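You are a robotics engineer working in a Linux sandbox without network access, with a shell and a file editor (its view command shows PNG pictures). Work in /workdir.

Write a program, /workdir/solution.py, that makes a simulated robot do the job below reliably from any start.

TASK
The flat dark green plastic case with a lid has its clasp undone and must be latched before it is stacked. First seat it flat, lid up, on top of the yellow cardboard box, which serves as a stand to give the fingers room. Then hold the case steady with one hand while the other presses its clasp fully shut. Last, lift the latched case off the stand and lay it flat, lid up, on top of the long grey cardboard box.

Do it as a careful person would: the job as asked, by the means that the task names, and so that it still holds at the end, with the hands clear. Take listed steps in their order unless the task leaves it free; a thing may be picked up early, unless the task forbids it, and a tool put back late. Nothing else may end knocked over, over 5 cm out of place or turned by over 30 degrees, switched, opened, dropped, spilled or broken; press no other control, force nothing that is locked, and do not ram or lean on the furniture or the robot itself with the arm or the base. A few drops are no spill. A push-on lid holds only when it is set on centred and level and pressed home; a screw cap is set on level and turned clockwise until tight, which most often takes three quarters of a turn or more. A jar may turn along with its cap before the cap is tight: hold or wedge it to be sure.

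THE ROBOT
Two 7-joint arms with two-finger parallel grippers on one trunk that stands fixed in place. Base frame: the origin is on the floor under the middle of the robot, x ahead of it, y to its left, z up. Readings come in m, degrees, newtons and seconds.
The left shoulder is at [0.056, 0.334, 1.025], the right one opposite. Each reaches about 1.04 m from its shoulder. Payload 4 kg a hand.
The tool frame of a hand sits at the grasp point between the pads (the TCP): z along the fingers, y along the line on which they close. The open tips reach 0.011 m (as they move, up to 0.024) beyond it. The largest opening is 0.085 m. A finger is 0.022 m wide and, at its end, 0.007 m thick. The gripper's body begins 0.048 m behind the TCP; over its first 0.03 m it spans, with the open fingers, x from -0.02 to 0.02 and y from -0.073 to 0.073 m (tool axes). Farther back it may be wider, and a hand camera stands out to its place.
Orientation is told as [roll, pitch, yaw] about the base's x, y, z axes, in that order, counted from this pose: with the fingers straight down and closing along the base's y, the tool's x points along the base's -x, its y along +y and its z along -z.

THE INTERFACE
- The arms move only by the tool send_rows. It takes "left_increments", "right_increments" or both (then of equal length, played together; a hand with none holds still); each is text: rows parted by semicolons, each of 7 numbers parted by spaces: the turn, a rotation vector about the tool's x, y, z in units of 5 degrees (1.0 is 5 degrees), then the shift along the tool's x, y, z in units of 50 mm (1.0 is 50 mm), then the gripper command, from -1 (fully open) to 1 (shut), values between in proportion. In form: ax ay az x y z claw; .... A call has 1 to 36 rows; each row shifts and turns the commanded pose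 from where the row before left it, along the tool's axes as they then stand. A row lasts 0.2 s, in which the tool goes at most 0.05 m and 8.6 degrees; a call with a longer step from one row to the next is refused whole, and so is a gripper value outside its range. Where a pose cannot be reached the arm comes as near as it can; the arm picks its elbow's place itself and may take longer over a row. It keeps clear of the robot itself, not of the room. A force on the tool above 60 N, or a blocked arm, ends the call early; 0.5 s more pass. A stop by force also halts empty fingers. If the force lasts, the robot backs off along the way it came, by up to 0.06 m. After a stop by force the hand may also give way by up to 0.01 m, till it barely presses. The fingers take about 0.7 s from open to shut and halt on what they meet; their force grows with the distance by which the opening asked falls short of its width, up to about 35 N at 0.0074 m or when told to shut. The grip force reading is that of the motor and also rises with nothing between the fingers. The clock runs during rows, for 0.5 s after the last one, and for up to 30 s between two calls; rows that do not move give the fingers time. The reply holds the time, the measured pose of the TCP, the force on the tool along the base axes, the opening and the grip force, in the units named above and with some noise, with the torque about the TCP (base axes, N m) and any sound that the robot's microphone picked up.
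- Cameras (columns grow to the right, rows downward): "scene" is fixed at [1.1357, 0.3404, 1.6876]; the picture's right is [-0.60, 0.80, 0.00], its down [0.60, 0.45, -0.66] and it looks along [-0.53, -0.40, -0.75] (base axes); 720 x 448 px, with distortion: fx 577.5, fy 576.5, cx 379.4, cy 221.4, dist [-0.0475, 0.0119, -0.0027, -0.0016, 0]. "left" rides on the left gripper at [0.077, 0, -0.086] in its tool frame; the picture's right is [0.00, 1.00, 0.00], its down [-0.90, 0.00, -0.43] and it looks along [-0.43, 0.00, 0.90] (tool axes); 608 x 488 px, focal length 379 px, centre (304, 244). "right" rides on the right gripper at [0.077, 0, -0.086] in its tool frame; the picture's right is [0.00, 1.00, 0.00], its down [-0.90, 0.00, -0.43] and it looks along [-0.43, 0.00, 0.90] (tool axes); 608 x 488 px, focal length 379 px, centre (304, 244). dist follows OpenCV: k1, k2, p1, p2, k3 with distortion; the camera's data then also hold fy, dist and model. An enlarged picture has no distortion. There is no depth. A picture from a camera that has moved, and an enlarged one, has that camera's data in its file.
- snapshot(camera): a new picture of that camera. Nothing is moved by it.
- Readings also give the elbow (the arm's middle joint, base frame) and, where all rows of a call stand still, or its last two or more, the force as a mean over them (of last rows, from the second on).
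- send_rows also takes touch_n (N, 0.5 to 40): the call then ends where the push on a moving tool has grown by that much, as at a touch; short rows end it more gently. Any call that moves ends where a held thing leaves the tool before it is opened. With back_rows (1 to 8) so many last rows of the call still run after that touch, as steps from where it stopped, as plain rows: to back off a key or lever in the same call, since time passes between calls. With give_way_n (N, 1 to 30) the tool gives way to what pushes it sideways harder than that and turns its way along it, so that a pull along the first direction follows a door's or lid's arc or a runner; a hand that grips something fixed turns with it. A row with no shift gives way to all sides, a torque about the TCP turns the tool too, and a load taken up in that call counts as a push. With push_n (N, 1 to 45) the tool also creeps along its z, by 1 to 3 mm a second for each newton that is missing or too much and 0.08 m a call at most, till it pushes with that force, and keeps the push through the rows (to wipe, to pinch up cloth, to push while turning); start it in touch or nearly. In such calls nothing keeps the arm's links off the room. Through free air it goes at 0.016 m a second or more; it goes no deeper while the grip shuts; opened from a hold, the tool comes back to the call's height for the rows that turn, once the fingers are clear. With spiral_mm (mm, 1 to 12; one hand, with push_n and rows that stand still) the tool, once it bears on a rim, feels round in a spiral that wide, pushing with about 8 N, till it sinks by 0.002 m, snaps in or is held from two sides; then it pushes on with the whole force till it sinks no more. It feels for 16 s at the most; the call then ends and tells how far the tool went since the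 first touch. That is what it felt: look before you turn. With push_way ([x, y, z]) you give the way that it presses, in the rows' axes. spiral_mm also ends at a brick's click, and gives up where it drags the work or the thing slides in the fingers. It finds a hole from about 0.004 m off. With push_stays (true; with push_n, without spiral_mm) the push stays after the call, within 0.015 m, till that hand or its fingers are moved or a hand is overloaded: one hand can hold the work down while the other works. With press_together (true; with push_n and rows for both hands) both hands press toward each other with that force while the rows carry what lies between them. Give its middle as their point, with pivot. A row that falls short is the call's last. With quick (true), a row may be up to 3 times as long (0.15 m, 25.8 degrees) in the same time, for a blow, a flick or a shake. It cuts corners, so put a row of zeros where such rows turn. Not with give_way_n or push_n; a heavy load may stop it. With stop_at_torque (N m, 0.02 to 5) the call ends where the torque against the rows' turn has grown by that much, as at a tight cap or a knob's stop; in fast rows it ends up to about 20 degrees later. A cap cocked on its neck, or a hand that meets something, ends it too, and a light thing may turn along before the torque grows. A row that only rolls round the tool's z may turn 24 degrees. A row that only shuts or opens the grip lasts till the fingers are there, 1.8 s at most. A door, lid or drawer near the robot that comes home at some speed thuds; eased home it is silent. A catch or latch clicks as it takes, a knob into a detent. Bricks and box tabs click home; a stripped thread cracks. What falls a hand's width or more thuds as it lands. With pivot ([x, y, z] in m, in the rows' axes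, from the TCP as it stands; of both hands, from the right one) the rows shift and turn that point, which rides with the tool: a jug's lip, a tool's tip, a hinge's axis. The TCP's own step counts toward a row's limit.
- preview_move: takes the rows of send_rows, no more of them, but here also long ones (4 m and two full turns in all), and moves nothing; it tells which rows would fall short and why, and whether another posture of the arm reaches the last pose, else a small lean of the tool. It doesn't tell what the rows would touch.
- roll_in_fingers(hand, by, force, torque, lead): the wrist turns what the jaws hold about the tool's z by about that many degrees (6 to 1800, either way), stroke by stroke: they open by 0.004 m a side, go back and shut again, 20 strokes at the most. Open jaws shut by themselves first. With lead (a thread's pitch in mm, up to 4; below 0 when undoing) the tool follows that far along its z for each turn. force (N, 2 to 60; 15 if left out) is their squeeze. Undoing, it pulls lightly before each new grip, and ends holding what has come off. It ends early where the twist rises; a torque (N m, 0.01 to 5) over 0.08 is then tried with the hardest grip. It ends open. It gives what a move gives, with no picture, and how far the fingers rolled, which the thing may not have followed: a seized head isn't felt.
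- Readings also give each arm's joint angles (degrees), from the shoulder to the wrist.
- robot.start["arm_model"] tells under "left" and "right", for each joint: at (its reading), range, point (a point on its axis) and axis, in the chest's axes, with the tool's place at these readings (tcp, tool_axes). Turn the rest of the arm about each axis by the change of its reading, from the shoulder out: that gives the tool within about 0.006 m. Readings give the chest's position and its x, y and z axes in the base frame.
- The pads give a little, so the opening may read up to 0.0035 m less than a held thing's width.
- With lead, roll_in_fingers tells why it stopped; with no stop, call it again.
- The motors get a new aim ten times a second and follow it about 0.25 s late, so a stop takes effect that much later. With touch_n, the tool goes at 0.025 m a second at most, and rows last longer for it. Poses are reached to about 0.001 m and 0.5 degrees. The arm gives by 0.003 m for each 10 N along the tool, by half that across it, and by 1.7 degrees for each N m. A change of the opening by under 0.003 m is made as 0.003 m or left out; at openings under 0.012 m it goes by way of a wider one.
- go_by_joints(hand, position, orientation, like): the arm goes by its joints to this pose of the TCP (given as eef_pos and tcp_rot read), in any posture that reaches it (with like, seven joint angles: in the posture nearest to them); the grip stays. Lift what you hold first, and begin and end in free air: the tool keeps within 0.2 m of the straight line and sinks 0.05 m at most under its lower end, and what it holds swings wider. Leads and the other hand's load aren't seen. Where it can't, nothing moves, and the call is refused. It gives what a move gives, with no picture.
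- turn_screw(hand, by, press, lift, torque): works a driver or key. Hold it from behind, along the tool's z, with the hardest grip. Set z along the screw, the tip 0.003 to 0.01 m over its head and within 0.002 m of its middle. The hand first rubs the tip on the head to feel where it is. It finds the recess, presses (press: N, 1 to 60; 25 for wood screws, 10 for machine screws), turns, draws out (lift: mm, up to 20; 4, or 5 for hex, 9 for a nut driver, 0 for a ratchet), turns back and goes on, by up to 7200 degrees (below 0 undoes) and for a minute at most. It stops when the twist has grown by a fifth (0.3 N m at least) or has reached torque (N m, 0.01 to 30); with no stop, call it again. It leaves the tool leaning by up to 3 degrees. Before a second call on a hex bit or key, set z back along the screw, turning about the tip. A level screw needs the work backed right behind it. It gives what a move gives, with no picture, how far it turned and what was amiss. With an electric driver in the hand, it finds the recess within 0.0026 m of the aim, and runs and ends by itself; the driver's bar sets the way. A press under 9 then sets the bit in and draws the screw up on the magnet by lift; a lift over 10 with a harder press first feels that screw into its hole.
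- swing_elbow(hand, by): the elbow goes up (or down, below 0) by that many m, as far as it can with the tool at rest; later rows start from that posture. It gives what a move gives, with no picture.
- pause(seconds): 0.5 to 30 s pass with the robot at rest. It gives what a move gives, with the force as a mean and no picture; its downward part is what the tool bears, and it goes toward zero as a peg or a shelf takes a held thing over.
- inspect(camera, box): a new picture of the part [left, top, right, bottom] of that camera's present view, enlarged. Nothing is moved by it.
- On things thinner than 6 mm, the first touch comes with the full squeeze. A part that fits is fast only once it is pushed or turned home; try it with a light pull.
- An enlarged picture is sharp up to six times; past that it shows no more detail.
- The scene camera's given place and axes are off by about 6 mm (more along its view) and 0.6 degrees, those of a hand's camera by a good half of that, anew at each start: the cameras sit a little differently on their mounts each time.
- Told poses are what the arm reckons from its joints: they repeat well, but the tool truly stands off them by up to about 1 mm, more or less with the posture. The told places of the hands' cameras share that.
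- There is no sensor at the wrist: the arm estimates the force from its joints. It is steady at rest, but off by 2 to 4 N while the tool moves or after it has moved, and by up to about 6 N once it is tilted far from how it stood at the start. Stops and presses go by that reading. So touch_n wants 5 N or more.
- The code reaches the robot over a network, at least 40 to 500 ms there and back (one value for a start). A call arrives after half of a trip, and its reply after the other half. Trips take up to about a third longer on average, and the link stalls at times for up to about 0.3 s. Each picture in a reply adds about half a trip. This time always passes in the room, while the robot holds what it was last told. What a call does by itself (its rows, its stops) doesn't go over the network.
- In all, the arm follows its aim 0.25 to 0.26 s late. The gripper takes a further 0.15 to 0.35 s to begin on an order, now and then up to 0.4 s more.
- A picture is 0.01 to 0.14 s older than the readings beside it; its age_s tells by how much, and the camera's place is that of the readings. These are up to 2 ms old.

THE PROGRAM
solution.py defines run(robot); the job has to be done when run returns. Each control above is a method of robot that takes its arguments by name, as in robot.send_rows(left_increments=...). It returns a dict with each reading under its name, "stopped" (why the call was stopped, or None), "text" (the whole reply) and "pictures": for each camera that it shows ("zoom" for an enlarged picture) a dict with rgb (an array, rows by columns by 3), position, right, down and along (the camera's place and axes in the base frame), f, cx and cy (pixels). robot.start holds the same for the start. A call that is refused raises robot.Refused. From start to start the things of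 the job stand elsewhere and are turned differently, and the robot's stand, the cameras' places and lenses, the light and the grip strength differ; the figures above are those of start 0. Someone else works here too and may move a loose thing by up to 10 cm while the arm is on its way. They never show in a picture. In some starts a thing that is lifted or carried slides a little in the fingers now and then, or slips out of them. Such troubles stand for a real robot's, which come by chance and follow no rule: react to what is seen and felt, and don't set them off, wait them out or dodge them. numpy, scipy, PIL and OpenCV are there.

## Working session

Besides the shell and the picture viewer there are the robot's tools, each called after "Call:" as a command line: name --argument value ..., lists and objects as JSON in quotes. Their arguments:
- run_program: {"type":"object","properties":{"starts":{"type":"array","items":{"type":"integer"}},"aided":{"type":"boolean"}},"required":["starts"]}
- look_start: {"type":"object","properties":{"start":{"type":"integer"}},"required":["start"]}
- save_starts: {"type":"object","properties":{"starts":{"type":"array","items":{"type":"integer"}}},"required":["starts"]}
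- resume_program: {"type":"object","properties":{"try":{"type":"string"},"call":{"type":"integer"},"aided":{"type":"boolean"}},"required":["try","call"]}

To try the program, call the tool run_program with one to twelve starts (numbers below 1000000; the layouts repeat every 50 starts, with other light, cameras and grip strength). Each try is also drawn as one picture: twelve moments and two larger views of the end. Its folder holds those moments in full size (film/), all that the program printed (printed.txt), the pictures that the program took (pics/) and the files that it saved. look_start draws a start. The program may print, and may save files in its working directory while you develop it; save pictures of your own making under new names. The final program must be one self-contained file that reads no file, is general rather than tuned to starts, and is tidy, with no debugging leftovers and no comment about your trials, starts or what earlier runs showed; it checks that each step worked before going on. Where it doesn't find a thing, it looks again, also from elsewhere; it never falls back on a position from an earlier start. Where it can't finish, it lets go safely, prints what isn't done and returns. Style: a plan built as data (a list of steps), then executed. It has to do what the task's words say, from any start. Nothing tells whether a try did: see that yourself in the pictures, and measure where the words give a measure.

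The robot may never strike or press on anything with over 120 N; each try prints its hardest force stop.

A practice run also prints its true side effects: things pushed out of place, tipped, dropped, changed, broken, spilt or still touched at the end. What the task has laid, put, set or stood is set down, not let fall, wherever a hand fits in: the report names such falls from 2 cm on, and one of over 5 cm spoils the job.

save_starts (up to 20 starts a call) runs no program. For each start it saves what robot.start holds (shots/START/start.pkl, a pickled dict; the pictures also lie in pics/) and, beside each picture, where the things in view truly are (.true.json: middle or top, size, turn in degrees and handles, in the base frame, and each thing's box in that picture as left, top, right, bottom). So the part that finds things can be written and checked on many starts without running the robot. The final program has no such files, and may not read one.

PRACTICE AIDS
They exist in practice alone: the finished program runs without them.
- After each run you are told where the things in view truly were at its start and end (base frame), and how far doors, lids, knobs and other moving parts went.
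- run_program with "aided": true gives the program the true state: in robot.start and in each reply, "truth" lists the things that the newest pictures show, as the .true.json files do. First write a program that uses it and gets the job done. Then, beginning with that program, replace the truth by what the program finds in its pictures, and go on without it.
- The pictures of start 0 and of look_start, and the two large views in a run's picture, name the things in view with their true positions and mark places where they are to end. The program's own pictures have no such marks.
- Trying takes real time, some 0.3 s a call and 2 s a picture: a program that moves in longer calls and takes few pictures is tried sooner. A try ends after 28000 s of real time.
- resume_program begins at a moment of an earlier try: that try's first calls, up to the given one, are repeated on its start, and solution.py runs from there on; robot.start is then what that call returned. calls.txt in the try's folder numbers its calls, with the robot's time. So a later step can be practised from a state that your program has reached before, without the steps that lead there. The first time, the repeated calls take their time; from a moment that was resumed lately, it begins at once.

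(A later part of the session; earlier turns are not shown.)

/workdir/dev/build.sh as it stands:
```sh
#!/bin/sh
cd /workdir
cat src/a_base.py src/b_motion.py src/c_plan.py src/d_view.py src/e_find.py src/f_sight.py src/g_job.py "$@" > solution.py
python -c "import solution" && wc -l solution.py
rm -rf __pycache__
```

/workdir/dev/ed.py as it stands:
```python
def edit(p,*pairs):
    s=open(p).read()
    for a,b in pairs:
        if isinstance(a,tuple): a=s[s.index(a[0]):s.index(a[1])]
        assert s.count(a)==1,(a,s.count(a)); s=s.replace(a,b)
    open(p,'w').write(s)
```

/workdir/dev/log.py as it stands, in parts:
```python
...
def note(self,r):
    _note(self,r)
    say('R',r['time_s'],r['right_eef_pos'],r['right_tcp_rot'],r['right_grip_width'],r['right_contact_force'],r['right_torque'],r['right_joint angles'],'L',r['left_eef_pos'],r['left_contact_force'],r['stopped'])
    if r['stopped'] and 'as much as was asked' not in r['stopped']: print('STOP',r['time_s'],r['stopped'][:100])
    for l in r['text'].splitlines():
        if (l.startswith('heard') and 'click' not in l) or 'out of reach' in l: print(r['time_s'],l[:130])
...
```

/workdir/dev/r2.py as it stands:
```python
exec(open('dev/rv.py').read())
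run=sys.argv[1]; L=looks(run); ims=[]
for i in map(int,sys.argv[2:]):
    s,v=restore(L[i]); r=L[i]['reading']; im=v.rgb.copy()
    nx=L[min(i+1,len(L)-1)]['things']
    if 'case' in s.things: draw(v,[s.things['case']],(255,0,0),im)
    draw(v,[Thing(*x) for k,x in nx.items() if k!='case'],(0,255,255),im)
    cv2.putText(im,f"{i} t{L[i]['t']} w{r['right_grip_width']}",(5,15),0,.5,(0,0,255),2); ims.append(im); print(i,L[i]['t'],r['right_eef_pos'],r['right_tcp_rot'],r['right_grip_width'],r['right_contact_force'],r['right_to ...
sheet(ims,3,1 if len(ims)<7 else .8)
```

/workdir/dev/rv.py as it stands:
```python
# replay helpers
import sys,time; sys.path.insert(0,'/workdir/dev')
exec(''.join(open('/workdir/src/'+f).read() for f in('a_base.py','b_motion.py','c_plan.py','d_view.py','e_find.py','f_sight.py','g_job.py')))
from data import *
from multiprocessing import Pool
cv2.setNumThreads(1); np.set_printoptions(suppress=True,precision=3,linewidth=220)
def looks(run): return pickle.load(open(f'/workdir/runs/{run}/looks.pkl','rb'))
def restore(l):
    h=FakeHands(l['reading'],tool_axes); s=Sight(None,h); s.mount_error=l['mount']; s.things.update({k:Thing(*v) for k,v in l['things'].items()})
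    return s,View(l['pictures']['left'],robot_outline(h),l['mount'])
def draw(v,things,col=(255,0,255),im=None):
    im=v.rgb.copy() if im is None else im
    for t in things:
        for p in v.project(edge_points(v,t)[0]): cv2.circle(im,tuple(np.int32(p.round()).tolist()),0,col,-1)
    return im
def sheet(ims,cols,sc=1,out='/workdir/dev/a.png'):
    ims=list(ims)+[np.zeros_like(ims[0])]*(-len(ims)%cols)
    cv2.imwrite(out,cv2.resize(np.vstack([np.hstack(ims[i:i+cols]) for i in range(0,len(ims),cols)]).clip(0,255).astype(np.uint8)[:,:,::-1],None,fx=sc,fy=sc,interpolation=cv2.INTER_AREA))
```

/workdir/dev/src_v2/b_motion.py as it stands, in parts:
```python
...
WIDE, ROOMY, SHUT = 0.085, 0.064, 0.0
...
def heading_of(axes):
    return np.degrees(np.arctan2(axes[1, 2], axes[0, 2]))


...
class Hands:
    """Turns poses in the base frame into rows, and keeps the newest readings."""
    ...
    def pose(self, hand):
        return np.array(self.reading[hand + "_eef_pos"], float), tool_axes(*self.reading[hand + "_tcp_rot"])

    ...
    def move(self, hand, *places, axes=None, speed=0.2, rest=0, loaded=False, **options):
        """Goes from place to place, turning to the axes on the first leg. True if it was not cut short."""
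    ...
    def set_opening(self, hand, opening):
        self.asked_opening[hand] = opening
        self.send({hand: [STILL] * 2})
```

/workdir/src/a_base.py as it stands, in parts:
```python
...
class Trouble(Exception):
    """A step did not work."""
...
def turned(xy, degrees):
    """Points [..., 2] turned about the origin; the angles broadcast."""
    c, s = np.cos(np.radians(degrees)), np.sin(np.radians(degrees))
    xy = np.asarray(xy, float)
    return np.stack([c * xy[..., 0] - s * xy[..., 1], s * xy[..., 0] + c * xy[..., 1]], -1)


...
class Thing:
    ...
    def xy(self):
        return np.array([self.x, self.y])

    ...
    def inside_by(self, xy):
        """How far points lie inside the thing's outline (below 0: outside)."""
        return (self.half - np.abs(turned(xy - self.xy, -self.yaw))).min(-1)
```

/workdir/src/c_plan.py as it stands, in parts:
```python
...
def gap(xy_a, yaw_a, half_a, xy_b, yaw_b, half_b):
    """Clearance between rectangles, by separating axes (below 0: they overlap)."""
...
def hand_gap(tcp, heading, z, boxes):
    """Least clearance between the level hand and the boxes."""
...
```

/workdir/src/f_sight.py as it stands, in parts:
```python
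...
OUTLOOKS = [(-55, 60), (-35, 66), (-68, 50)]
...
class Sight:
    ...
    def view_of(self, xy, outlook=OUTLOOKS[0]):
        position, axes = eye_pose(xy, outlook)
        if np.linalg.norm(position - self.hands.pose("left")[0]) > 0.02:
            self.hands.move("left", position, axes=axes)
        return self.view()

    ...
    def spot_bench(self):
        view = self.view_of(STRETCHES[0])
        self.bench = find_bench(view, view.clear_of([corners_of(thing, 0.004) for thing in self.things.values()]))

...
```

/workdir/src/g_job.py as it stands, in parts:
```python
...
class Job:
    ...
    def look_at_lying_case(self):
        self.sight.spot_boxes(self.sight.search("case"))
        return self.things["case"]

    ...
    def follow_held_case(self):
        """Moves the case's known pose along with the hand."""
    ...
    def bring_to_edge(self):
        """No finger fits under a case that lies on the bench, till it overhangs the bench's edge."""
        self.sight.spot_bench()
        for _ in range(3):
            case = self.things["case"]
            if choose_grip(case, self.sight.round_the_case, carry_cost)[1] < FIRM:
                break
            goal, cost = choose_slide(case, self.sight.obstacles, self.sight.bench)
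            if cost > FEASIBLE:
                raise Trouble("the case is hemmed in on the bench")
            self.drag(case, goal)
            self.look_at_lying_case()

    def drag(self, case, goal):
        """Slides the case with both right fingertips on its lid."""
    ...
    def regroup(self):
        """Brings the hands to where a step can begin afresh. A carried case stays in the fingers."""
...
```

View /workdir/runs/031_start7305/film.png

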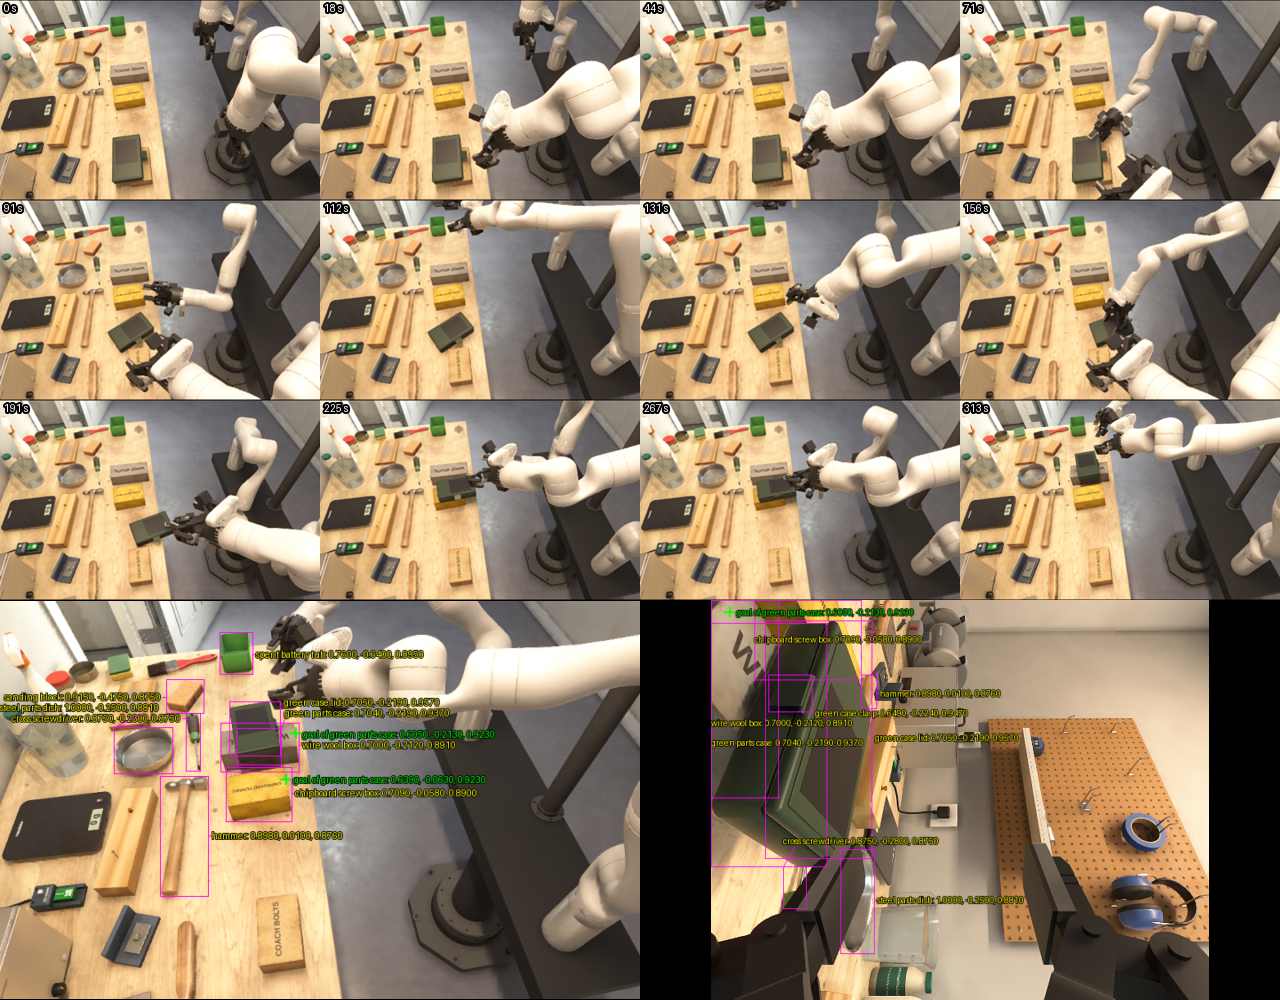

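```bash
cd /workdir && grep -n "^R" runs/031_start7305/log.txt | sed -n 8,32p | cut -c1-260
```

```text
34:R 136.4 [0.7, -0.2999, 1.2596] [90.0, -0.1, -85.0] 0.064 [0.1, -4.8, -2.2] [-0.16, -0.4, 0.52] [3.9, 10.0, 4.2, 114.9, 9.1, -35.3, 81.9] L [0.5764, 0.2005, 1.1356] [-0.7, 1.1, 0.3] None
35:R 138.6 [0.7, -0.2998, 1.2597] [90.0, -0.1, -85.0] 0.064 [0.4, -4.4, -2.6] [-0.18, -0.43, 0.46] [3.9, 10.0, 4.2, 114.9, 9.1, -35.3, 81.9] L [0.6048, 0.276, 1.1921] [-3.2, -0.5, -2.4] None
41:R 141.0 [0.7, -0.2999, 1.2597] [90.0, -0.1, -85.0] 0.064 [0.6, -4.7, -3.3] [-0.17, -0.49, 0.47] [3.9, 10.0, 4.2, 114.9, 9.1, -35.3, 81.9] L [0.6368, 0.359, 1.1916] [-2.9, -0.2, -0.9] None
45:R 147.0 [0.7074, 0.1238, 1.0518] [-0.2, 35.0, -137.4] 0.064 [0.1, -2.3, -0.7] [0.15, -0.05, -0.01] [52.0, 52.1, 57.9, 48.1, -60.7, 65.6, 33.1] L [0.6365, 0.3586, 1.1916] [-1.7, 0.6, -0.7] None
46:R 149.4 [0.7067, 0.1246, 0.9459] [-0.2, 35.0, -137.4] 0.064 [-0.6, -3.1, -1.5] [0.25, -0.24, 0.26] [54.7, 56.4, 54.6, 61.2, -67.3, 53.5, 44.0] L [0.6364, 0.3586, 1.1917] [-1.8, 0.6, -0.6] None
47:R 151.7 [0.7067, 0.125, 0.9208] [-0.1, 35.0, -137.3] 0.064 [-1.4, -3.0, 0.4] [0.24, -0.22, 0.18] [54.5, 57.6, 52.6, 63.1, -68.5, 50.6, 46.1] L [0.6364, 0.3586, 1.1917] [-2.0, 0.5, -0.5] stopped in row 1 (right hand): the force on the tool changed by as much
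48:R 156.0 [0.619, 0.123, 0.9204] [0.0, 35.8, -152.4] 0.0648 [4.0, -1.0, 8.7] [0.0, -0.16, 0.13] [73.2, 52.7, 59.9, 82.6, -64.4, 38.6, 29.9] L [0.6363, 0.3586, 1.1917] [-2.1, 0.3, -0.3] None
49:R 159.4 [0.6161, 0.1242, 1.039] [0.2, 35.1, -152.3] 0.064 [0.2, -1.9, -0.7] [0.14, -0.01, 0.09] [74.2, 46.9, 67.9, 71.0, -52.7, 54.1, 18.1] L [0.6365, 0.3586, 1.1917] [-2.2, 0.2, -0.7] None
50:R 163.3 [0.5663, 0.0059, 1.1002] [89.8, 0.3, -60.0] 0.064 [-1.5, -3.1, -2.0] [-0.04, -0.25, 0.14] [71.2, 33.9, 46.9, 134.2, 0.5, -68.8, 65.5] L [0.6365, 0.3585, 1.1917] [-2.3, 0.3, -0.4] None
51:R 164.8 [0.5664, 0.0062, 1.1001] [89.8, 0.3, -60.0] 0.064 [-1.5, -3.1, -1.5] [-0.06, -0.26, 0.18] [71.2, 33.9, 46.9, 134.1, 0.4, -68.8, 65.5] L [0.6044, 0.2735, 1.1916] [-2.4, 1.1, -1.8] None
59:R 179.0 [0.4627, 0.1354, 1.0513] [89.8, 0.0, -91.0] 0.064 [0.9, -2.4, -1.3] [-0.15, -0.32, 0.12] [76.2, 46.7, -3.8, 99.7, -80.1, -86.5, 123.6] L [0.6045, 0.274, 1.192] [-1.1, 0.9, -1.5] None
60:R 180.5 [0.4628, 0.1355, 1.0511] [89.8, 0.0, -91.0] 0.064 [1.2, -1.9, -0.9] [-0.18, -0.24, 0.07] [76.2, 46.8, -3.8, 99.7, -80.1, -86.5, 123.6] L [0.5177, 0.2725, 1.1915] [-0.3, -0.9, -1.2] None
66:R 184.3 [0.4631, 0.1359, 0.8826] [89.9, 0.1, -91.1] 0.064 [0.7, -2.6, -1.7] [-0.23, -0.3, 0.33] [76.8, 67.9, -2.8, 95.2, -78.8, -89.2, 107.0] L [0.5177, 0.272, 1.1921] [-0.1, -0.8, -1.0] None
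72:R 187.4 [0.4853, 0.133, 0.883] [90.0, 0.1, -89.9] 0.064 [0.2, -3.5, -1.3] [-0.24, -0.4, 0.3] [74.9, 67.7, -1.4, 96.2, -75.6, -87.1, 105.9] L [0.5177, 0.272, 1.192] [-0.1, -0.8, -1.1] None
73:R 190.6 [0.5464, 0.1325, 0.8824] [90.0, 0.1, -90.0] 0.064 [-0.2, -2.6, -3.1] [-0.4, -0.45, 0.19] [70.0, 68.4, 1.6, 92.4, -70.9, -82.0, 107.5] L [0.5177, 0.2721, 1.1921] [-0.2, -0.7, -1.1] None
74:R 191.7 [0.5457, 0.1329, 0.8804] [90.0, 0.1, -89.9] 0.064 [0.7, -4.6, -3.4] [-0.34, -0.52, 0.45] [70.1, 68.7, 1.6, 92.3, -70.9, -82.0, 107.4] L [0.5177, 0.272, 1.1921] [-0.2, -0.7, -1.1] None
75:R 194.1 [0.5456, 0.1328, 0.88] [90.1, 0.0, -89.9] 0.04 [0.7, -4.4, -3.2] [-0.32, -0.51, 0.42] [70.1, 68.8, 1.7, 92.2, -70.9, -82.1, 107.3] L [0.5177, 0.272, 1.1921] [-0.2, -0.8, -1.0] None
78:R 198.4 [0.5459, 0.1317, 1.0056] [89.8, 0.1, -89.9] 0.04 [0.4, -1.8, -3.2] [-0.29, -0.18, 0.03] [69.5, 52.9, 0.9, 96.9, -72.0, -78.8, 118.2] L [0.5177, 0.272, 1.192] [-0.2, -0.9, -1.0] None
85:R 202.5 [0.5459, 0.1318, 1.0059] [89.8, 0.1, -89.9] 0.04 [0.7, -1.8, -3.3] [-0.25, -0.19, 0.03] [69.5, 52.9, 0.9, 96.9, -72.0, -78.8, 118.3] L [0.6065, 0.0914, 1.1923] [-1.4, 0.7, -1.9] None
93:R 207.1 [0.5972, -0.0376, 1.0056] [90.0, 0.1, -100.2] 0.04 [0.8, -3.6, -4.5] [-0.22, -0.28, 0.3] [59.7, 48.6, 5.2, 112.6, -68.6, -79.1, 105.9] L [0.6065, 0.0911, 1.1922] [-1.5, 0.6, -2.3] None
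99:R 210.0 [0.5971, -0.0375, 0.9619] [90.0, 0.1, -100.2] 0.04 [-0.4, -1.9, -5.2] [-0.25, -0.41, 0.19] [59.9, 54.8, 5.5, 111.8, -68.3, -80.7, 100.7] L [0.6065, 0.0911, 1.1922] [-1.4, 0.6, -2.2] None
100:R 213.0 [0.5969, -0.0373, 0.9397] [90.4, 0.2, -100.2] 0.04 [-1.6, -2.8, -2.5] [-0.31, -0.25, 0.4] [60.1, 58.2, 5.8, 110.9, -68.3, -81.7, 98.2] L [0.6064, 0.0911, 1.1922] [-1.5, 0.6, -2.3] stopped in row 11 (right hand): the force on the tool changed by as 
101:R 214.0 [0.5979, -0.0383, 0.9399] [90.2, 0.2, -100.0] 0.04 [-1.4, -2.0, -2.6] [-0.38, -0.27, 0.3] [60.0, 58.1, 5.8, 111.2, -68.0, -81.5, 98.0] L [0.6064, 0.0911, 1.1922] [-1.5, 0.6, -2.3] None
105:R 216.4 [0.5981, -0.0384, 0.94] [90.2, 0.2, -100.0] 0.0644 [-1.1, -2.4, -2.4] [-0.36, -0.27, 0.25] [59.9, 58.0, 5.8, 111.2, -68.0, -81.4, 98.0] L [0.6064, 0.0911, 1.1922] [-1.5, 0.6, -2.3] None
106:R 218.8 [0.5139, -0.0233, 0.9403] [90.2, 0.1, -100.0] 0.0644 [0.7, -1.0, -2.7] [-0.18, -0.5, -0.05] [68.8, 57.3, 2.0, 116.2, -77.9, -87.1, 95.8] L [0.6064, 0.0911, 1.1922] [-1.6, 0.7, -2.2] None
```

```bash
cd /workdir && python - <<'E'
exec(open('dev/ed.py').read())
edit('src/g_job.py',('''        self.sight.spot_bench()
        for _ in range(3):
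            case = self.things["case"]
''','''        self.sight.spot_bench()
        case = self.look_at_lying_case()
        for _ in range(3):
'''),('''            self.drag(case, goal)
            self.look_at_lying_case()
''','''            self.drag(case, goal)
            case = self.look_at_lying_case()
'''))
E
cat > dev/fault_drop.py <<'E'

# ---- dev: lets the case go on the way
DROP={}
_go=Hands.go
def go(self,hand,*places,**o):
    f=sys._getframe(1)
    if f.f_code.co_name=='put' and o.get('speed')==0.12 and f.f_locals['name']==DROP.get('at'):
        DROP['at']=None; p,a=self.aim[hand]; s=DROP['share']
        mid=a@Rotation.from_rotvec(s*Rotation.from_matrix(a.T@o['axes']).as_rotvec()).as_matrix()
        _go(self,hand,p+s*(np.array(places[0])-p),axes=mid,speed=0.12)
        f.f_locals['self'].follow_held_case(); c=f.f_locals['self'].things['case']; print('FAULT drop at',c.xy.round(3),round(c.yaw),'t',self.reading['time_s'])
        self.note(self.robot.send_rows(right_increments='0 0 0 0 0 0 -1; 0 0 0 0 0 -2.4 -1; 0 0 0 0 0 0 -1',quick=True))
        self.aim[hand]=self.pose(hand); self.set_opening(hand,SHUT)
        raise Trouble('emulated slip')
    return _go(self,hand,*places,**o)
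Hands.go=go
_run3=run
def run(robot):
    r=np.random.default_rng(int(abs(robot.start['left_eef_pos'][0]*1e4+robot.start['right_eef_pos'][1]*1e5)))
    DROP.update(at=r.choice(['yellow','yellow','grey']),share=r.uniform(.15,.85)); _run3(robot)
E
dev/build.sh dev/log.py dev/fault_drop.py
```

```text
1353 solution.py
```

Call:
run_program --starts '[151,157,163,172]' --aided true

```text
start 151: the program ran to its end; ended at 306 s after 131 calls; force stops 0; side effects: none; picture: runs/032_start151/film.png
truly, at the start (base frame, m): green parts case middle [0.769, 0.215, 0.93], turned -90.0 degrees; chipboard screw box middle [0.784, -0.122, 0.89], turned 89.0 degrees; green case clasp middle [0.705, 0.215, 0.949], turned to 70.0 degrees (shut 0.0, open 80.0); wire wool box middle [0.682, -0.495, 0.891], turned -80.0 degrees
truly, at the end (base frame, m): green parts case middle [0.677, -0.494, 0.937], turned -153.0 degrees; chipboard screw box middle [0.784, -0.122, 0.89], turned 89.0 degrees; green case clasp middle [0.652, -0.446, 0.947], turned to -0.0 degrees (shut 0.0, open 80.0); wire wool box middle [0.682, -0.495, 0.891], turned -80.0 degrees; green case lid middle [0.678, -0.496, 0.957], turned to -0.0 degrees (shut 0.0, open 170.0); spent battery tub middle [0.81, -0.69, 0.895], turned -90.0 degrees
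truly, parts that move: green case clasp turns from 0 (shut) to 80 (open) degrees: 70 at the start, -0 to 70 on the way, -0 at the end; green case lid turns from 0 (shut) to 170 (open) degrees: -0 at the start, -0 to -0 on the way, -0 at the end; bracket bolt turns from 0 (shut) to 200 (open) degrees: 0 at the start, 0 to 0 on the way, 0 at the end; started nail slides from 0 (shut) to 24 (open) mm: 0 at the start, 0 to 0 on the way, 0 at the end; left workbench drawer slides from 0 (shut) to 544 (open) mm: 0 at the start, 0 to 0 on the way, 0 at the end; started screw turns from 0 (shut) to 1656 (open) degrees: 0 at the start, 0 to 0 on the way, 0 at the end; ultrasonic bath power button slides from 0 (shut) to 2 (open) mm: -0 at the start, -0 to -0 on the way, -0 at the end; ultrasonic bath timer knob turns from 0 (shut) to 270 (open) degrees: 0 at the start, 0 to 0 on the way, 0 at the end
FAULT drop at [0.776 0.053] -20 t 84.1
Trying to seat the case on the yellow box: emulated slip.
lost 108.6 11 case 0.915
seen moved 108.6 11 case [0.776 0.053] -20 -> [0.714 0.07 ] -39
seen moved 138.6 14 case [0.714 0.07 ] -39 -> [0.667 0.046] -53
Done: the latched case lies on the grey box.
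mount n13 [-0.8  3.4 -5.8]; g[-32 -72  15] c0.9; rest0.6; g[-36 -72 112] c186.4; slide [0.714 0.07 ] -39 -> [0.664 0.046] -54 c0.2; g[-36 -66  60] c0.1; g[-36 -66  68] c0.4; rest1.1; g[ 32 -66  75] c0.2; g[ 32 -66  75] c0.2; press yaw -37 True; tab False; g[-36 -66  82] c0.2; rest0.0
40 views cpu 39 {'case': (2.2, 0.8), 'yellow': (1.3, 0.2), 'grey': (2.0, 0.6), 'brown': (0.9, 0.2), 'tub': (3.9, 1.2)}

start 157: the program ran to its end; ended at 288 s after 167 calls; force stops 0; side effects: green case tipped; green case was dropped, not set down; picture: runs/032_start157/film.png
truly, at the start (base frame, m): green parts case middle [0.769, 0.215, 0.93], turned -90.0 degrees; chipboard screw box middle [0.719, 0.029, 0.89], turned 151.0 degrees; green case clasp middle [0.705, 0.215, 0.949], turned to 70.0 degrees (shut 0.0, open 80.0); wire wool box middle [0.704, -0.254, 0.891], turned 136.0 degrees; coach bolt box middle [0.73, 0.235, 0.887], turned -90.0 degrees; green case lid middle [0.77, 0.215, 0.95], turned to -0.0 degrees (shut 0.0, open 170.0); big nut middle [0.7, 0.53, 0.864], turned -50.0 degrees
truly, at the end (base frame, m): green parts case middle [0.839, -0.143, 0.885], turned -94.0 degrees; chipboard screw box middle [0.72, 0.029, 0.89], turned 152.0 degrees; green case clasp middle [0.894, -0.147, 0.875], turned to 0.0 degrees (shut 0.0, open 80.0); wire wool box middle [0.703, -0.254, 0.891], turned 136.0 degrees; coach bolt box middle [0.73, 0.235, 0.887], turned -90.0 degrees; big nut middle [0.7, 0.53, 0.864], turned -50.0 degrees; long bolt middle [0.742, 0.581, 0.865], turned 20.0 degrees; big nut middle [0.81, 0.535, 0.864], turned -90.0 degrees; big nut middle [0.792, 0.555, 0.864], turned -70.0 degrees; wire brush middle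 [0.906, 0.32, 0.88], turned -88.0 degrees; long bolt middle [0.848, 0.567, 0.865], turned -98.0 degrees; green case lid middle [0.838, -0.143, 0.865], turned to -0.0 degrees (shut 0.0, open 170.0)
truly, parts that move: green case clasp turns from 0 (shut) to 80 (open) degrees: 70 at the start, -0 to 70 on the way, 0 at the end; green case lid turns from 0 (shut) to 170 (open) degrees: -0 at the start, -0 to -0 on the way, -0 at the end; bracket bolt turns from 0 (shut) to 200 (open) degrees: 0 at the start, 0 to 0 on the way, 0 at the end; left workbench drawer slides from 0 (shut) to 544 (open) mm: 0 at the start, 0 to 0 on the way, 0 at the end; started nail slides from 0 (shut) to 24 (open) mm: 0 at the start, 0 to 0 on the way, 0 at the end; started screw turns from 0 (shut) to 1656 (open) degrees: 0 at the start, 0 to 0 on the way, 0 at the end; right workbench drawer slides from 0 (shut) to 544 (open) mm: 0 at the start, 0 to 0 on the way, 0 at the end; vice jaw slides from 0 (shut) to 80 (open) mm: 0 at the start, 0 to 0 on the way, 0 at the end
FAULT drop at [ 0.701 -0.091] -42 t 138.2
140.5 heard: thud
Trying to lay the case on the grey box: emulated slip.
TILT 160.4 180
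lost 160.4 28 case 0.915
lost 160.4 28 case 0.86
lost 163.1 29 case 0.915
lost 163.1 29 case 0.86
lost 167.7 30 case 0.915
lost 167.7 30 case 0.86
lost 170.8 31 case 0.915
lost 170.8 31 case 0.86
lost 172.8 32 case 0.915
lost 172.8 32 case 0.86
lost 175.7 33 case 0.915
lost 175.7 33 case 0.86
lost 180.8 34 case 0.915
lost 180.8 34 case 0.86
lost 183.1 35 case 0.915
lost 183.1 35 case 0.86
lost 186.7 36 case 0.915
lost 186.7 36 case 0.86
Trying to lay the case on the grey box: the green case was not found.
lost 203.0 37 case 0.915
lost 203.0 37 case 0.86
lost 205.9 38 case 0.915
lost 205.9 38 case 0.86
lost 210.4 39 case 0.915
lost 210.4 39 case 0.86
lost 213.5 40 case 0.915
lost 213.5 40 case 0.86
lost 215.6 41 case 0.915
lost 215.6 41 case 0.86
lost 218.7 42 case 0.915
lost 218.7 42 case 0.86
lost 224.5 43 case 0.915
lost 224.5 43 case 0.86
lost 226.8 44 case 0.915
lost 226.8 44 case 0.86
lost 231.1 45 case 0.915
lost 231.1 45 case 0.86
Trying to lay the case on the grey box: the green case was not found.
lost 246.7 46 case 0.915
lost 246.7 46 case 0.86
lost 249.4 47 case 0.915
lost 249.4 47 case 0.86
lost 253.3 48 case 0.915
lost 253.3 48 case 0.86
lost 256.5 49 case 0.915
lost 256.5 49 case 0.86
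lost 258.7 50 case 0.915
lost 258.7 50 case 0.86
lost 261.6 51 case 0.915
lost 261.6 51 case 0.86
lost 267.6 52 case 0.915
lost 267.6 52 case 0.86
lost 269.9 53 case 0.915
lost 269.9 53 case 0.86
lost 273.5 54 case 0.915
lost 273.5 54 case 0.86
Trying to lay the case on the grey box: the green case was not found.
Not done: lay the case on the grey box.
mount n15 [ 1.5 -0.  -0.6]; g[-32 -72   0] c1.8; rest0.4; g[ 32 -66  75] c0.2; g[ 32 -66  75] c0.2; press yaw -35 True; tab False; g[ -4 -69  90] c0.2; rest0.0
55 views cpu 39 {'case': (1.5, 0.9), 'yellow': (1.1, 0.7), 'grey': (1.4, 0.4), 'brown': (1.0, 0.4)}

start 163: the program ran to its end; ended at 247 s after 120 calls; force stops 0; side effects: none; picture: runs/032_start163/film.png
truly, at the start (base frame, m): green parts case middle [0.719, 0.265, 0.93], turned -90.0 degrees; chipboard screw box middle [0.725, -0.036, 0.89], turned -78.0 degrees; green case clasp middle [0.655, 0.265, 0.949], turned to 70.0 degrees (shut 0.0, open 80.0); wire wool box middle [0.739, -0.283, 0.891], turned 53.0 degrees; green case lid middle [0.72, 0.265, 0.95], turned to -0.0 degrees (shut 0.0, open 170.0); coach bolt box middle [0.68, 0.285, 0.887], turned -90.0 degrees
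truly, at the end (base frame, m): green parts case middle [0.736, -0.277, 0.937], turned 153.0 degrees; chipboard screw box middle [0.725, -0.036, 0.89], turned -78.0 degrees; green case clasp middle [0.761, -0.228, 0.947], turned to -0.0 degrees (shut 0.0, open 80.0); wire wool box middle [0.739, -0.283, 0.891], turned 53.0 degrees; green case lid middle [0.735, -0.278, 0.957], turned to -0.0 degrees (shut 0.0, open 170.0); cross screwdriver middle [0.875, -0.28, 0.875], turned 98.0 degrees; hammer middle [0.898, 0.01, 0.876], turned -93.0 degrees; steel parts dish middle [1.0, -0.25, 0.881], turned -90.0 degrees
truly, parts that move: green case clasp turns from 0 (shut) to 80 (open) degrees: 70 at the start, -0 to 70 on the way, -0 at the end; green case lid turns from 0 (shut) to 170 (open) degrees: -0 at the start, -0 to -0 on the way, -0 at the end; bracket bolt turns from 0 (shut) to 200 (open) degrees: 0 at the start, 0 to 0 on the way, 0 at the end; started nail slides from 0 (shut) to 24 (open) mm: 0 at the start, 0 to 0 on the way, 0 at the end; left workbench drawer slides from 0 (shut) to 544 (open) mm: 0 at the start, 0 to 0 on the way, 0 at the end; started screw turns from 0 (shut) to 1656 (open) degrees: 0 at the start, 0 to 0 on the way, 0 at the end; right workbench drawer slides from 0 (shut) to 544 (open) mm: 0 at the start, 0 to 0 on the way, 0 at the end; parts scale tare button slides from 0 (shut) to 2 (open) mm: -0 at the start, -0 to -0 on the way, -0 at the end
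FAULT drop at [ 0.723 -0.011] -28 t 80.1
Trying to seat the case on the yellow box: emulated slip.
lost 102.9 11 case 0.92
seen moved 102.9 11 case [ 0.723 -0.011] -28 -> [0.627 0.094] -84
Done: the latched case lies on the grey box.
mount n15 [-2.3 -3.7 -3.9]; g[-32 -72  15] c0.9; rest0.6; g[-36 -72  82] c2.4; g[-36 -72  75] c3.0; rest0.5; g[ 36 -66 135] c0.2; g[ 36 -66 135] c0.2; press yaw -80 True; tab False; g[ -8 -69  82] c0.2; rest0.0
39 views cpu 37 {'case': (3.4, 1.0), 'yellow': (1.7, 0.3), 'grey': (3.1, 0.7), 'brown': (1.4, 0.2), 'tub': (2.6, 0.2)}

start 172: the program ran to its end; ended at 273 s after 130 calls; force stops 0; side effects: none; picture: runs/032_start172/film.png
truly, at the start (base frame, m): green parts case middle [0.719, 0.215, 0.93], turned -90.0 degrees; chipboard screw box middle [0.658, -0.083, 0.89], turned 172.0 degrees; green case clasp middle [0.655, 0.215, 0.949], turned to 70.0 degrees (shut 0.0, open 80.0); wire wool box middle [0.676, -0.387, 0.891], turned -64.0 degrees; green case lid middle [0.72, 0.215, 0.95], turned to -0.0 degrees (shut 0.0, open 170.0); coach bolt box middle [0.68, 0.235, 0.887], turned -90.0 degrees; big nut middle [0.65, 0.53, 0.864], turned -50.0 degrees; long bolt middle [0.691, 0.581, 0.865], turned 20.0 degrees
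truly, at the end (base frame, m): green parts case middle [0.665, -0.395, 0.937], turned -145.0 degrees; chipboard screw box middle [0.658, -0.083, 0.89], turned 172.0 degrees; green case clasp middle [0.633, -0.35, 0.947], turned to -0.0 degrees (shut 0.0, open 80.0); wire wool box middle [0.676, -0.387, 0.891], turned -64.0 degrees; green case lid middle [0.666, -0.396, 0.957], turned to -0.0 degrees (shut 0.0, open 170.0); spent battery tub middle [0.76, -0.69, 0.895], turned -90.0 degrees; cross screwdriver middle [0.875, -0.33, 0.875], turned 98.0 degrees; sanding block middle [0.915, -0.525, 0.875], turned -114.0 degrees
truly, parts that move: green case clasp turns from 0 (shut) to 80 (open) degrees: 70 at the start, -0 to 70 on the way, -0 at the end; green case lid turns from 0 (shut) to 170 (open) degrees: -0 at the start, -0 to -0 on the way, -0 at the end; bracket bolt turns from 0 (shut) to 200 (open) degrees: 0 at the start, 0 to 0 on the way, 0 at the end; started nail slides from 0 (shut) to 24 (open) mm: 0 at the start, 0 to 0 on the way, 0 at the end; left workbench drawer slides from 0 (shut) to 544 (open) mm: 0 at the start, 0 to 0 on the way, 0 at the end; started screw turns from 0 (shut) to 1656 (open) degrees: 0 at the start, 0 to 0 on the way, 0 at the end; ultrasonic bath power button slides from 0 (shut) to 2 (open) mm: -0 at the start, -0 to -0 on the way, -0 at the end; right workbench drawer slides from 0 (shut) to 544 (open) mm: 0 at the start, 0 to 0 on the way, 0 at the end
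TILT 68.2 5
FAULT drop at [0.675 0.075] -13 t 76.6
Trying to seat the case on the yellow box: emulated slip.
lost 99.4 11 case 0.915
seen moved 99.4 11 case [0.675 0.075] -13 -> [0.629 0.078] -30
Done: the latched case lies on the grey box.
mount n14 [-0.7 -0.7 -4. ]; g[-32 -72  22] c0.9; rest0.5; g[-44 -69  30] c9.0; slide [0.629 0.079] -30 -> [0.617 0.067] -53 c0.5; g[-40 -66  38] c0.8; g[-36 -69  -8] c2.7; rest0.5; g[ 32 -66  75] c0.2; g[ 32 -66  75] c0.2; press yaw -22 True; tab False; g[ 24 -69  75] c0.4; rest0.4
40 views cpu 32 {'case': (4.0, 2.0), 'yellow': (2.8, 1.0), 'grey': (2.7, 0.6), 'brown': (2.8, 0.6), 'tub': (1.5, 0.8)}
```

```bash
cd /workdir && python dev/r2.py 032_start157 28 29 30 >/dev/null
```

```text
(no output)
```

View /workdir/dev/a.png

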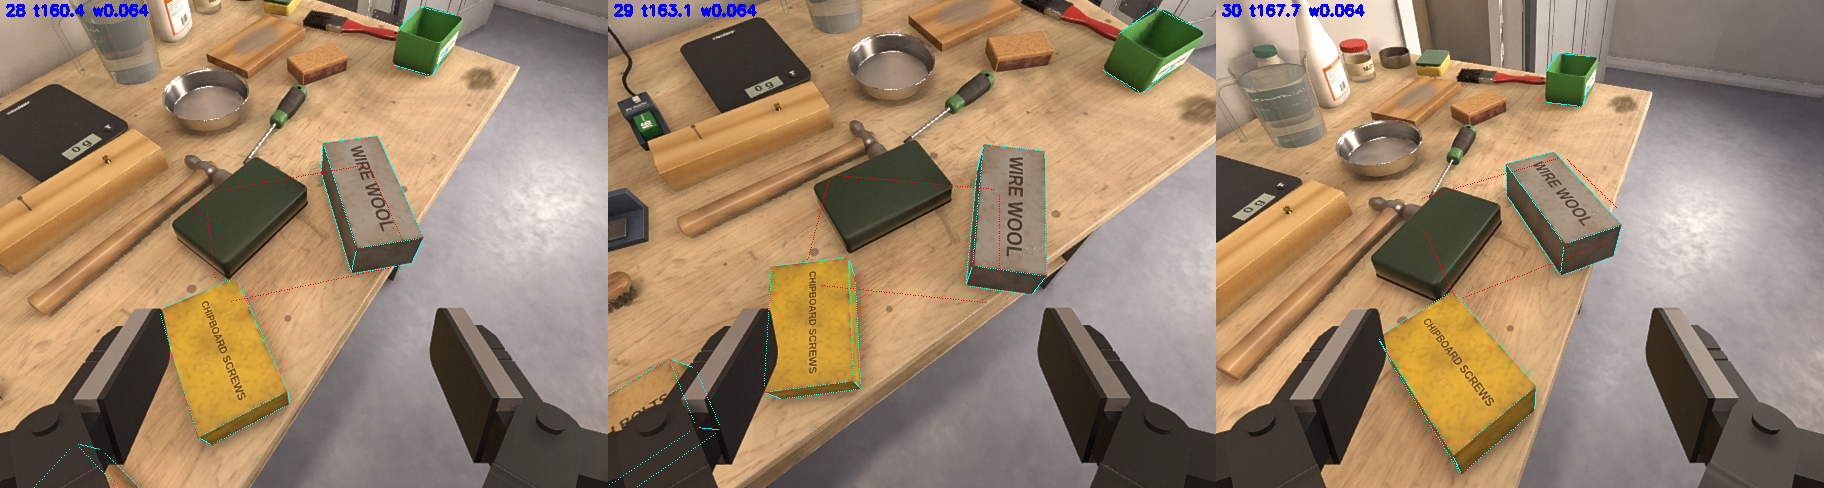

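```bash
cd /workdir && grep -n -E "^R (7[5-9]|8[0-9])\.|choose|view (9|10|11|12)|case" runs/028_start7305/log.txt | sed -n 1,200p | cut -c1-330 | grep -A12 -E "^[0-9]+:R 7[5-9]" | head -40; cat runs/028_start7305/printed.txt | head -8; ls runs/028_start7305/film
```

```text
68:R 76.4 [0.6932, 0.1897, 1.0041] [90.2, -0.1, -45.0] 0.04 [-0.8, -2.2, -1.1] [-0.46, 0.22, 0.09] [31.0, 55.1, -7.9, 92.7, 11.3, -57.2, 90.5] L [0.6161, 0.4151, 1.1925] [-1.2, -0.4, -0.4] None
69:view 9 76.4
70:   case seen (array([0.7198, 0.265 ]), np.float64(0.6), np.float64(0.984))  0.1s
75:R 80.2 [0.6931, 0.1896, 1.0043] [90.2, -0.1, -45.0] 0.04 [-0.4, -2.3, -1.3] [-0.42, 0.22, 0.16] [31.0, 55.1, -7.9, 92.7, 11.3, -57.2, 90.5] L [0.6054, 0.0898, 1.1931] [-1.1, 0.8, -1.7] None
76:view 10 80.2
82:choose_rest rest1.5
83:R 85.2 [0.6193, 0.0222, 1.004] [89.9, 0.2, -106.7] 0.0 [-0.6, -2.9, -1.4] [-0.18, -0.26, 0.15] [54.3, 55.1, -7.8, 92.4, -74.5, -87.4, 123.0] L [0.6055, 0.0899, 1.193] [-0.7, 0.3, -1.3] stopped in row 13 (right hand): the held thing left the tool; the commanded pose is now the measured one
84:R 86.2 [0.6192, 0.0221, 1.0042] [90.0, 0.2, -106.8] 0.0 [-1.1, -2.7, -1.1] [-0.18, -0.24, 0.13] [54.4, 55.1, -7.8, 92.3, -74.5, -87.4, 123.0] L [0.6055, 0.0899, 1.1936] [-0.8, 0.0, -1.1] None
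85:R 88.9 [0.6192, 0.0222, 1.0042] [90.0, 0.2, -106.8] 0.0 [-1.1, -2.1, -0.9] [-0.18, -0.22, 0.04] [54.4, 55.1, -7.8, 92.3, -74.5, -87.4, 123.0] L [0.6364, 0.3584, 1.1918] [-1.3, 0.1, -2.5] None
92:view 11 103.7
93:   case lost (array([0.7198, 0.265 ]), np.float64(0.6), np.float64(0.984))  0.5s
94:   case seen (array([0.7089, 0.1255]), np.float64(-60.4), 0.86)  0.1s
106:view 12 116.3
STOP 85.2 stopped in row 13 (right hand): the held thing left the tool; the commanded pose is now the measured
85.2 heard: thud
Trying to seat the case on the yellow box: the right hand stopped 69 mm short (stopped in row 13 (right hand): the held thing left the tool; the commanded pose is now the measured one).
lost 103.7 11 case 0.915
seen moved 103.7 11 case [0.72  0.265] 1 -> [0.709 0.126] -60
Trying to seat the case on the yellow box: the case does not lie on a box, so no finger fits under it.
Trying to seat the case on the yellow box: the case does not lie on a box, so no finger fits under it.
Trying to seat the case on the yellow box: the case does not lie on a box, so no finger fits under it.
00_0s.png
01_13s.png
02_27s.png
03_32s.png
04_60s.png
05_71s.png
06_85s.png
07_97s.png
08_109s.png
09_116s.png
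10_131s.png
11_144s.png
```

```bash
cd /workdir && cat > dev/fault_lean.py <<'E'

# ---- dev: lets the case go half over a box
DROP={}
_go=Hands.go
def go(self,hand,*places,**o):
    f=sys._getframe(1)
    if f.f_code.co_name=='put' and o.get('speed')==0.12 and f.f_locals['name']==DROP.get('at'):
        DROP['at']=None; p,a=self.aim[hand]; job=f.f_locals['self']; opts=[]
        for s in np.linspace(0,1,101):
            mid=a@Rotation.from_rotvec(s*Rotation.from_matrix(a.T@o['axes']).as_rotvec()).as_matrix(); q=p+s*(np.array(places[0])-p)
            yaw=heading_of(mid)-job.grip[2]; xy=q[:2]-turned(job.grip[:2],yaw); B=job.sight.obstacles
            out=-max(b.inside_by(xy) for b in B); ov=min(gap(xy,yaw,np.array([.0525,.085]),b.xy,b.yaw,b.half) for b in B)
            if out>.012 and ov<-.015 and hand_gap(q[:2],heading_of(mid),0.95,B)>-0.01: opts.append((q,mid))
        if not opts: print('FAULT none'); return _go(self,hand,*places,**o)
        q,mid=opts[int(DROP['share']*len(opts))]
        _go(self,hand,q,axes=mid,speed=0.12); self.move(hand,[*q[:2],0.945],touch_n=6)
        job.follow_held_case(); c=job.things['case']; print('FAULT drop at',c.xy.round(3),round(c.yaw),round(c.foot,3),'t',self.reading['time_s'])
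        self.note(self.robot.send_rows(right_increments='0 0 0 0 0 0 -.6; 0 0 0 0 0 0 -.6; 0 0 0 0 0 -1.5 -.6; 0 0 0 0 0 0 -.6',quick=True))
        self.aim[hand]=self.pose(hand); self.move(hand,[*self.pose(hand)[0][:2],1.0]); self.set_opening(hand,SHUT)
        if DROP['stop']:
            job.regroup()
            for o in OUTLOOKS: job.sight.view_of(c.xy,o)
            raise StopIteration
        raise Trouble('emulated slip')
    return _go(self,hand,*places,**o)
Hands.go=go
_run3=run
def run(robot):
    r=np.random.default_rng(int(abs(robot.start['left_eef_pos'][0]*1e4+robot.start['right_eef_pos'][1]*1e5)))
    DROP.update(at='yellow',share=r.uniform(0,1),stop=STOP)
    try: _run3(robot)
    except StopIteration: pass
E
echo "STOP=True" > dev/stop.py; echo "STOP=False" > dev/nostop.py; dev/build.sh dev/log.py dev/fault_lean.py dev/stop.py
```

```text
1366 solution.py
```

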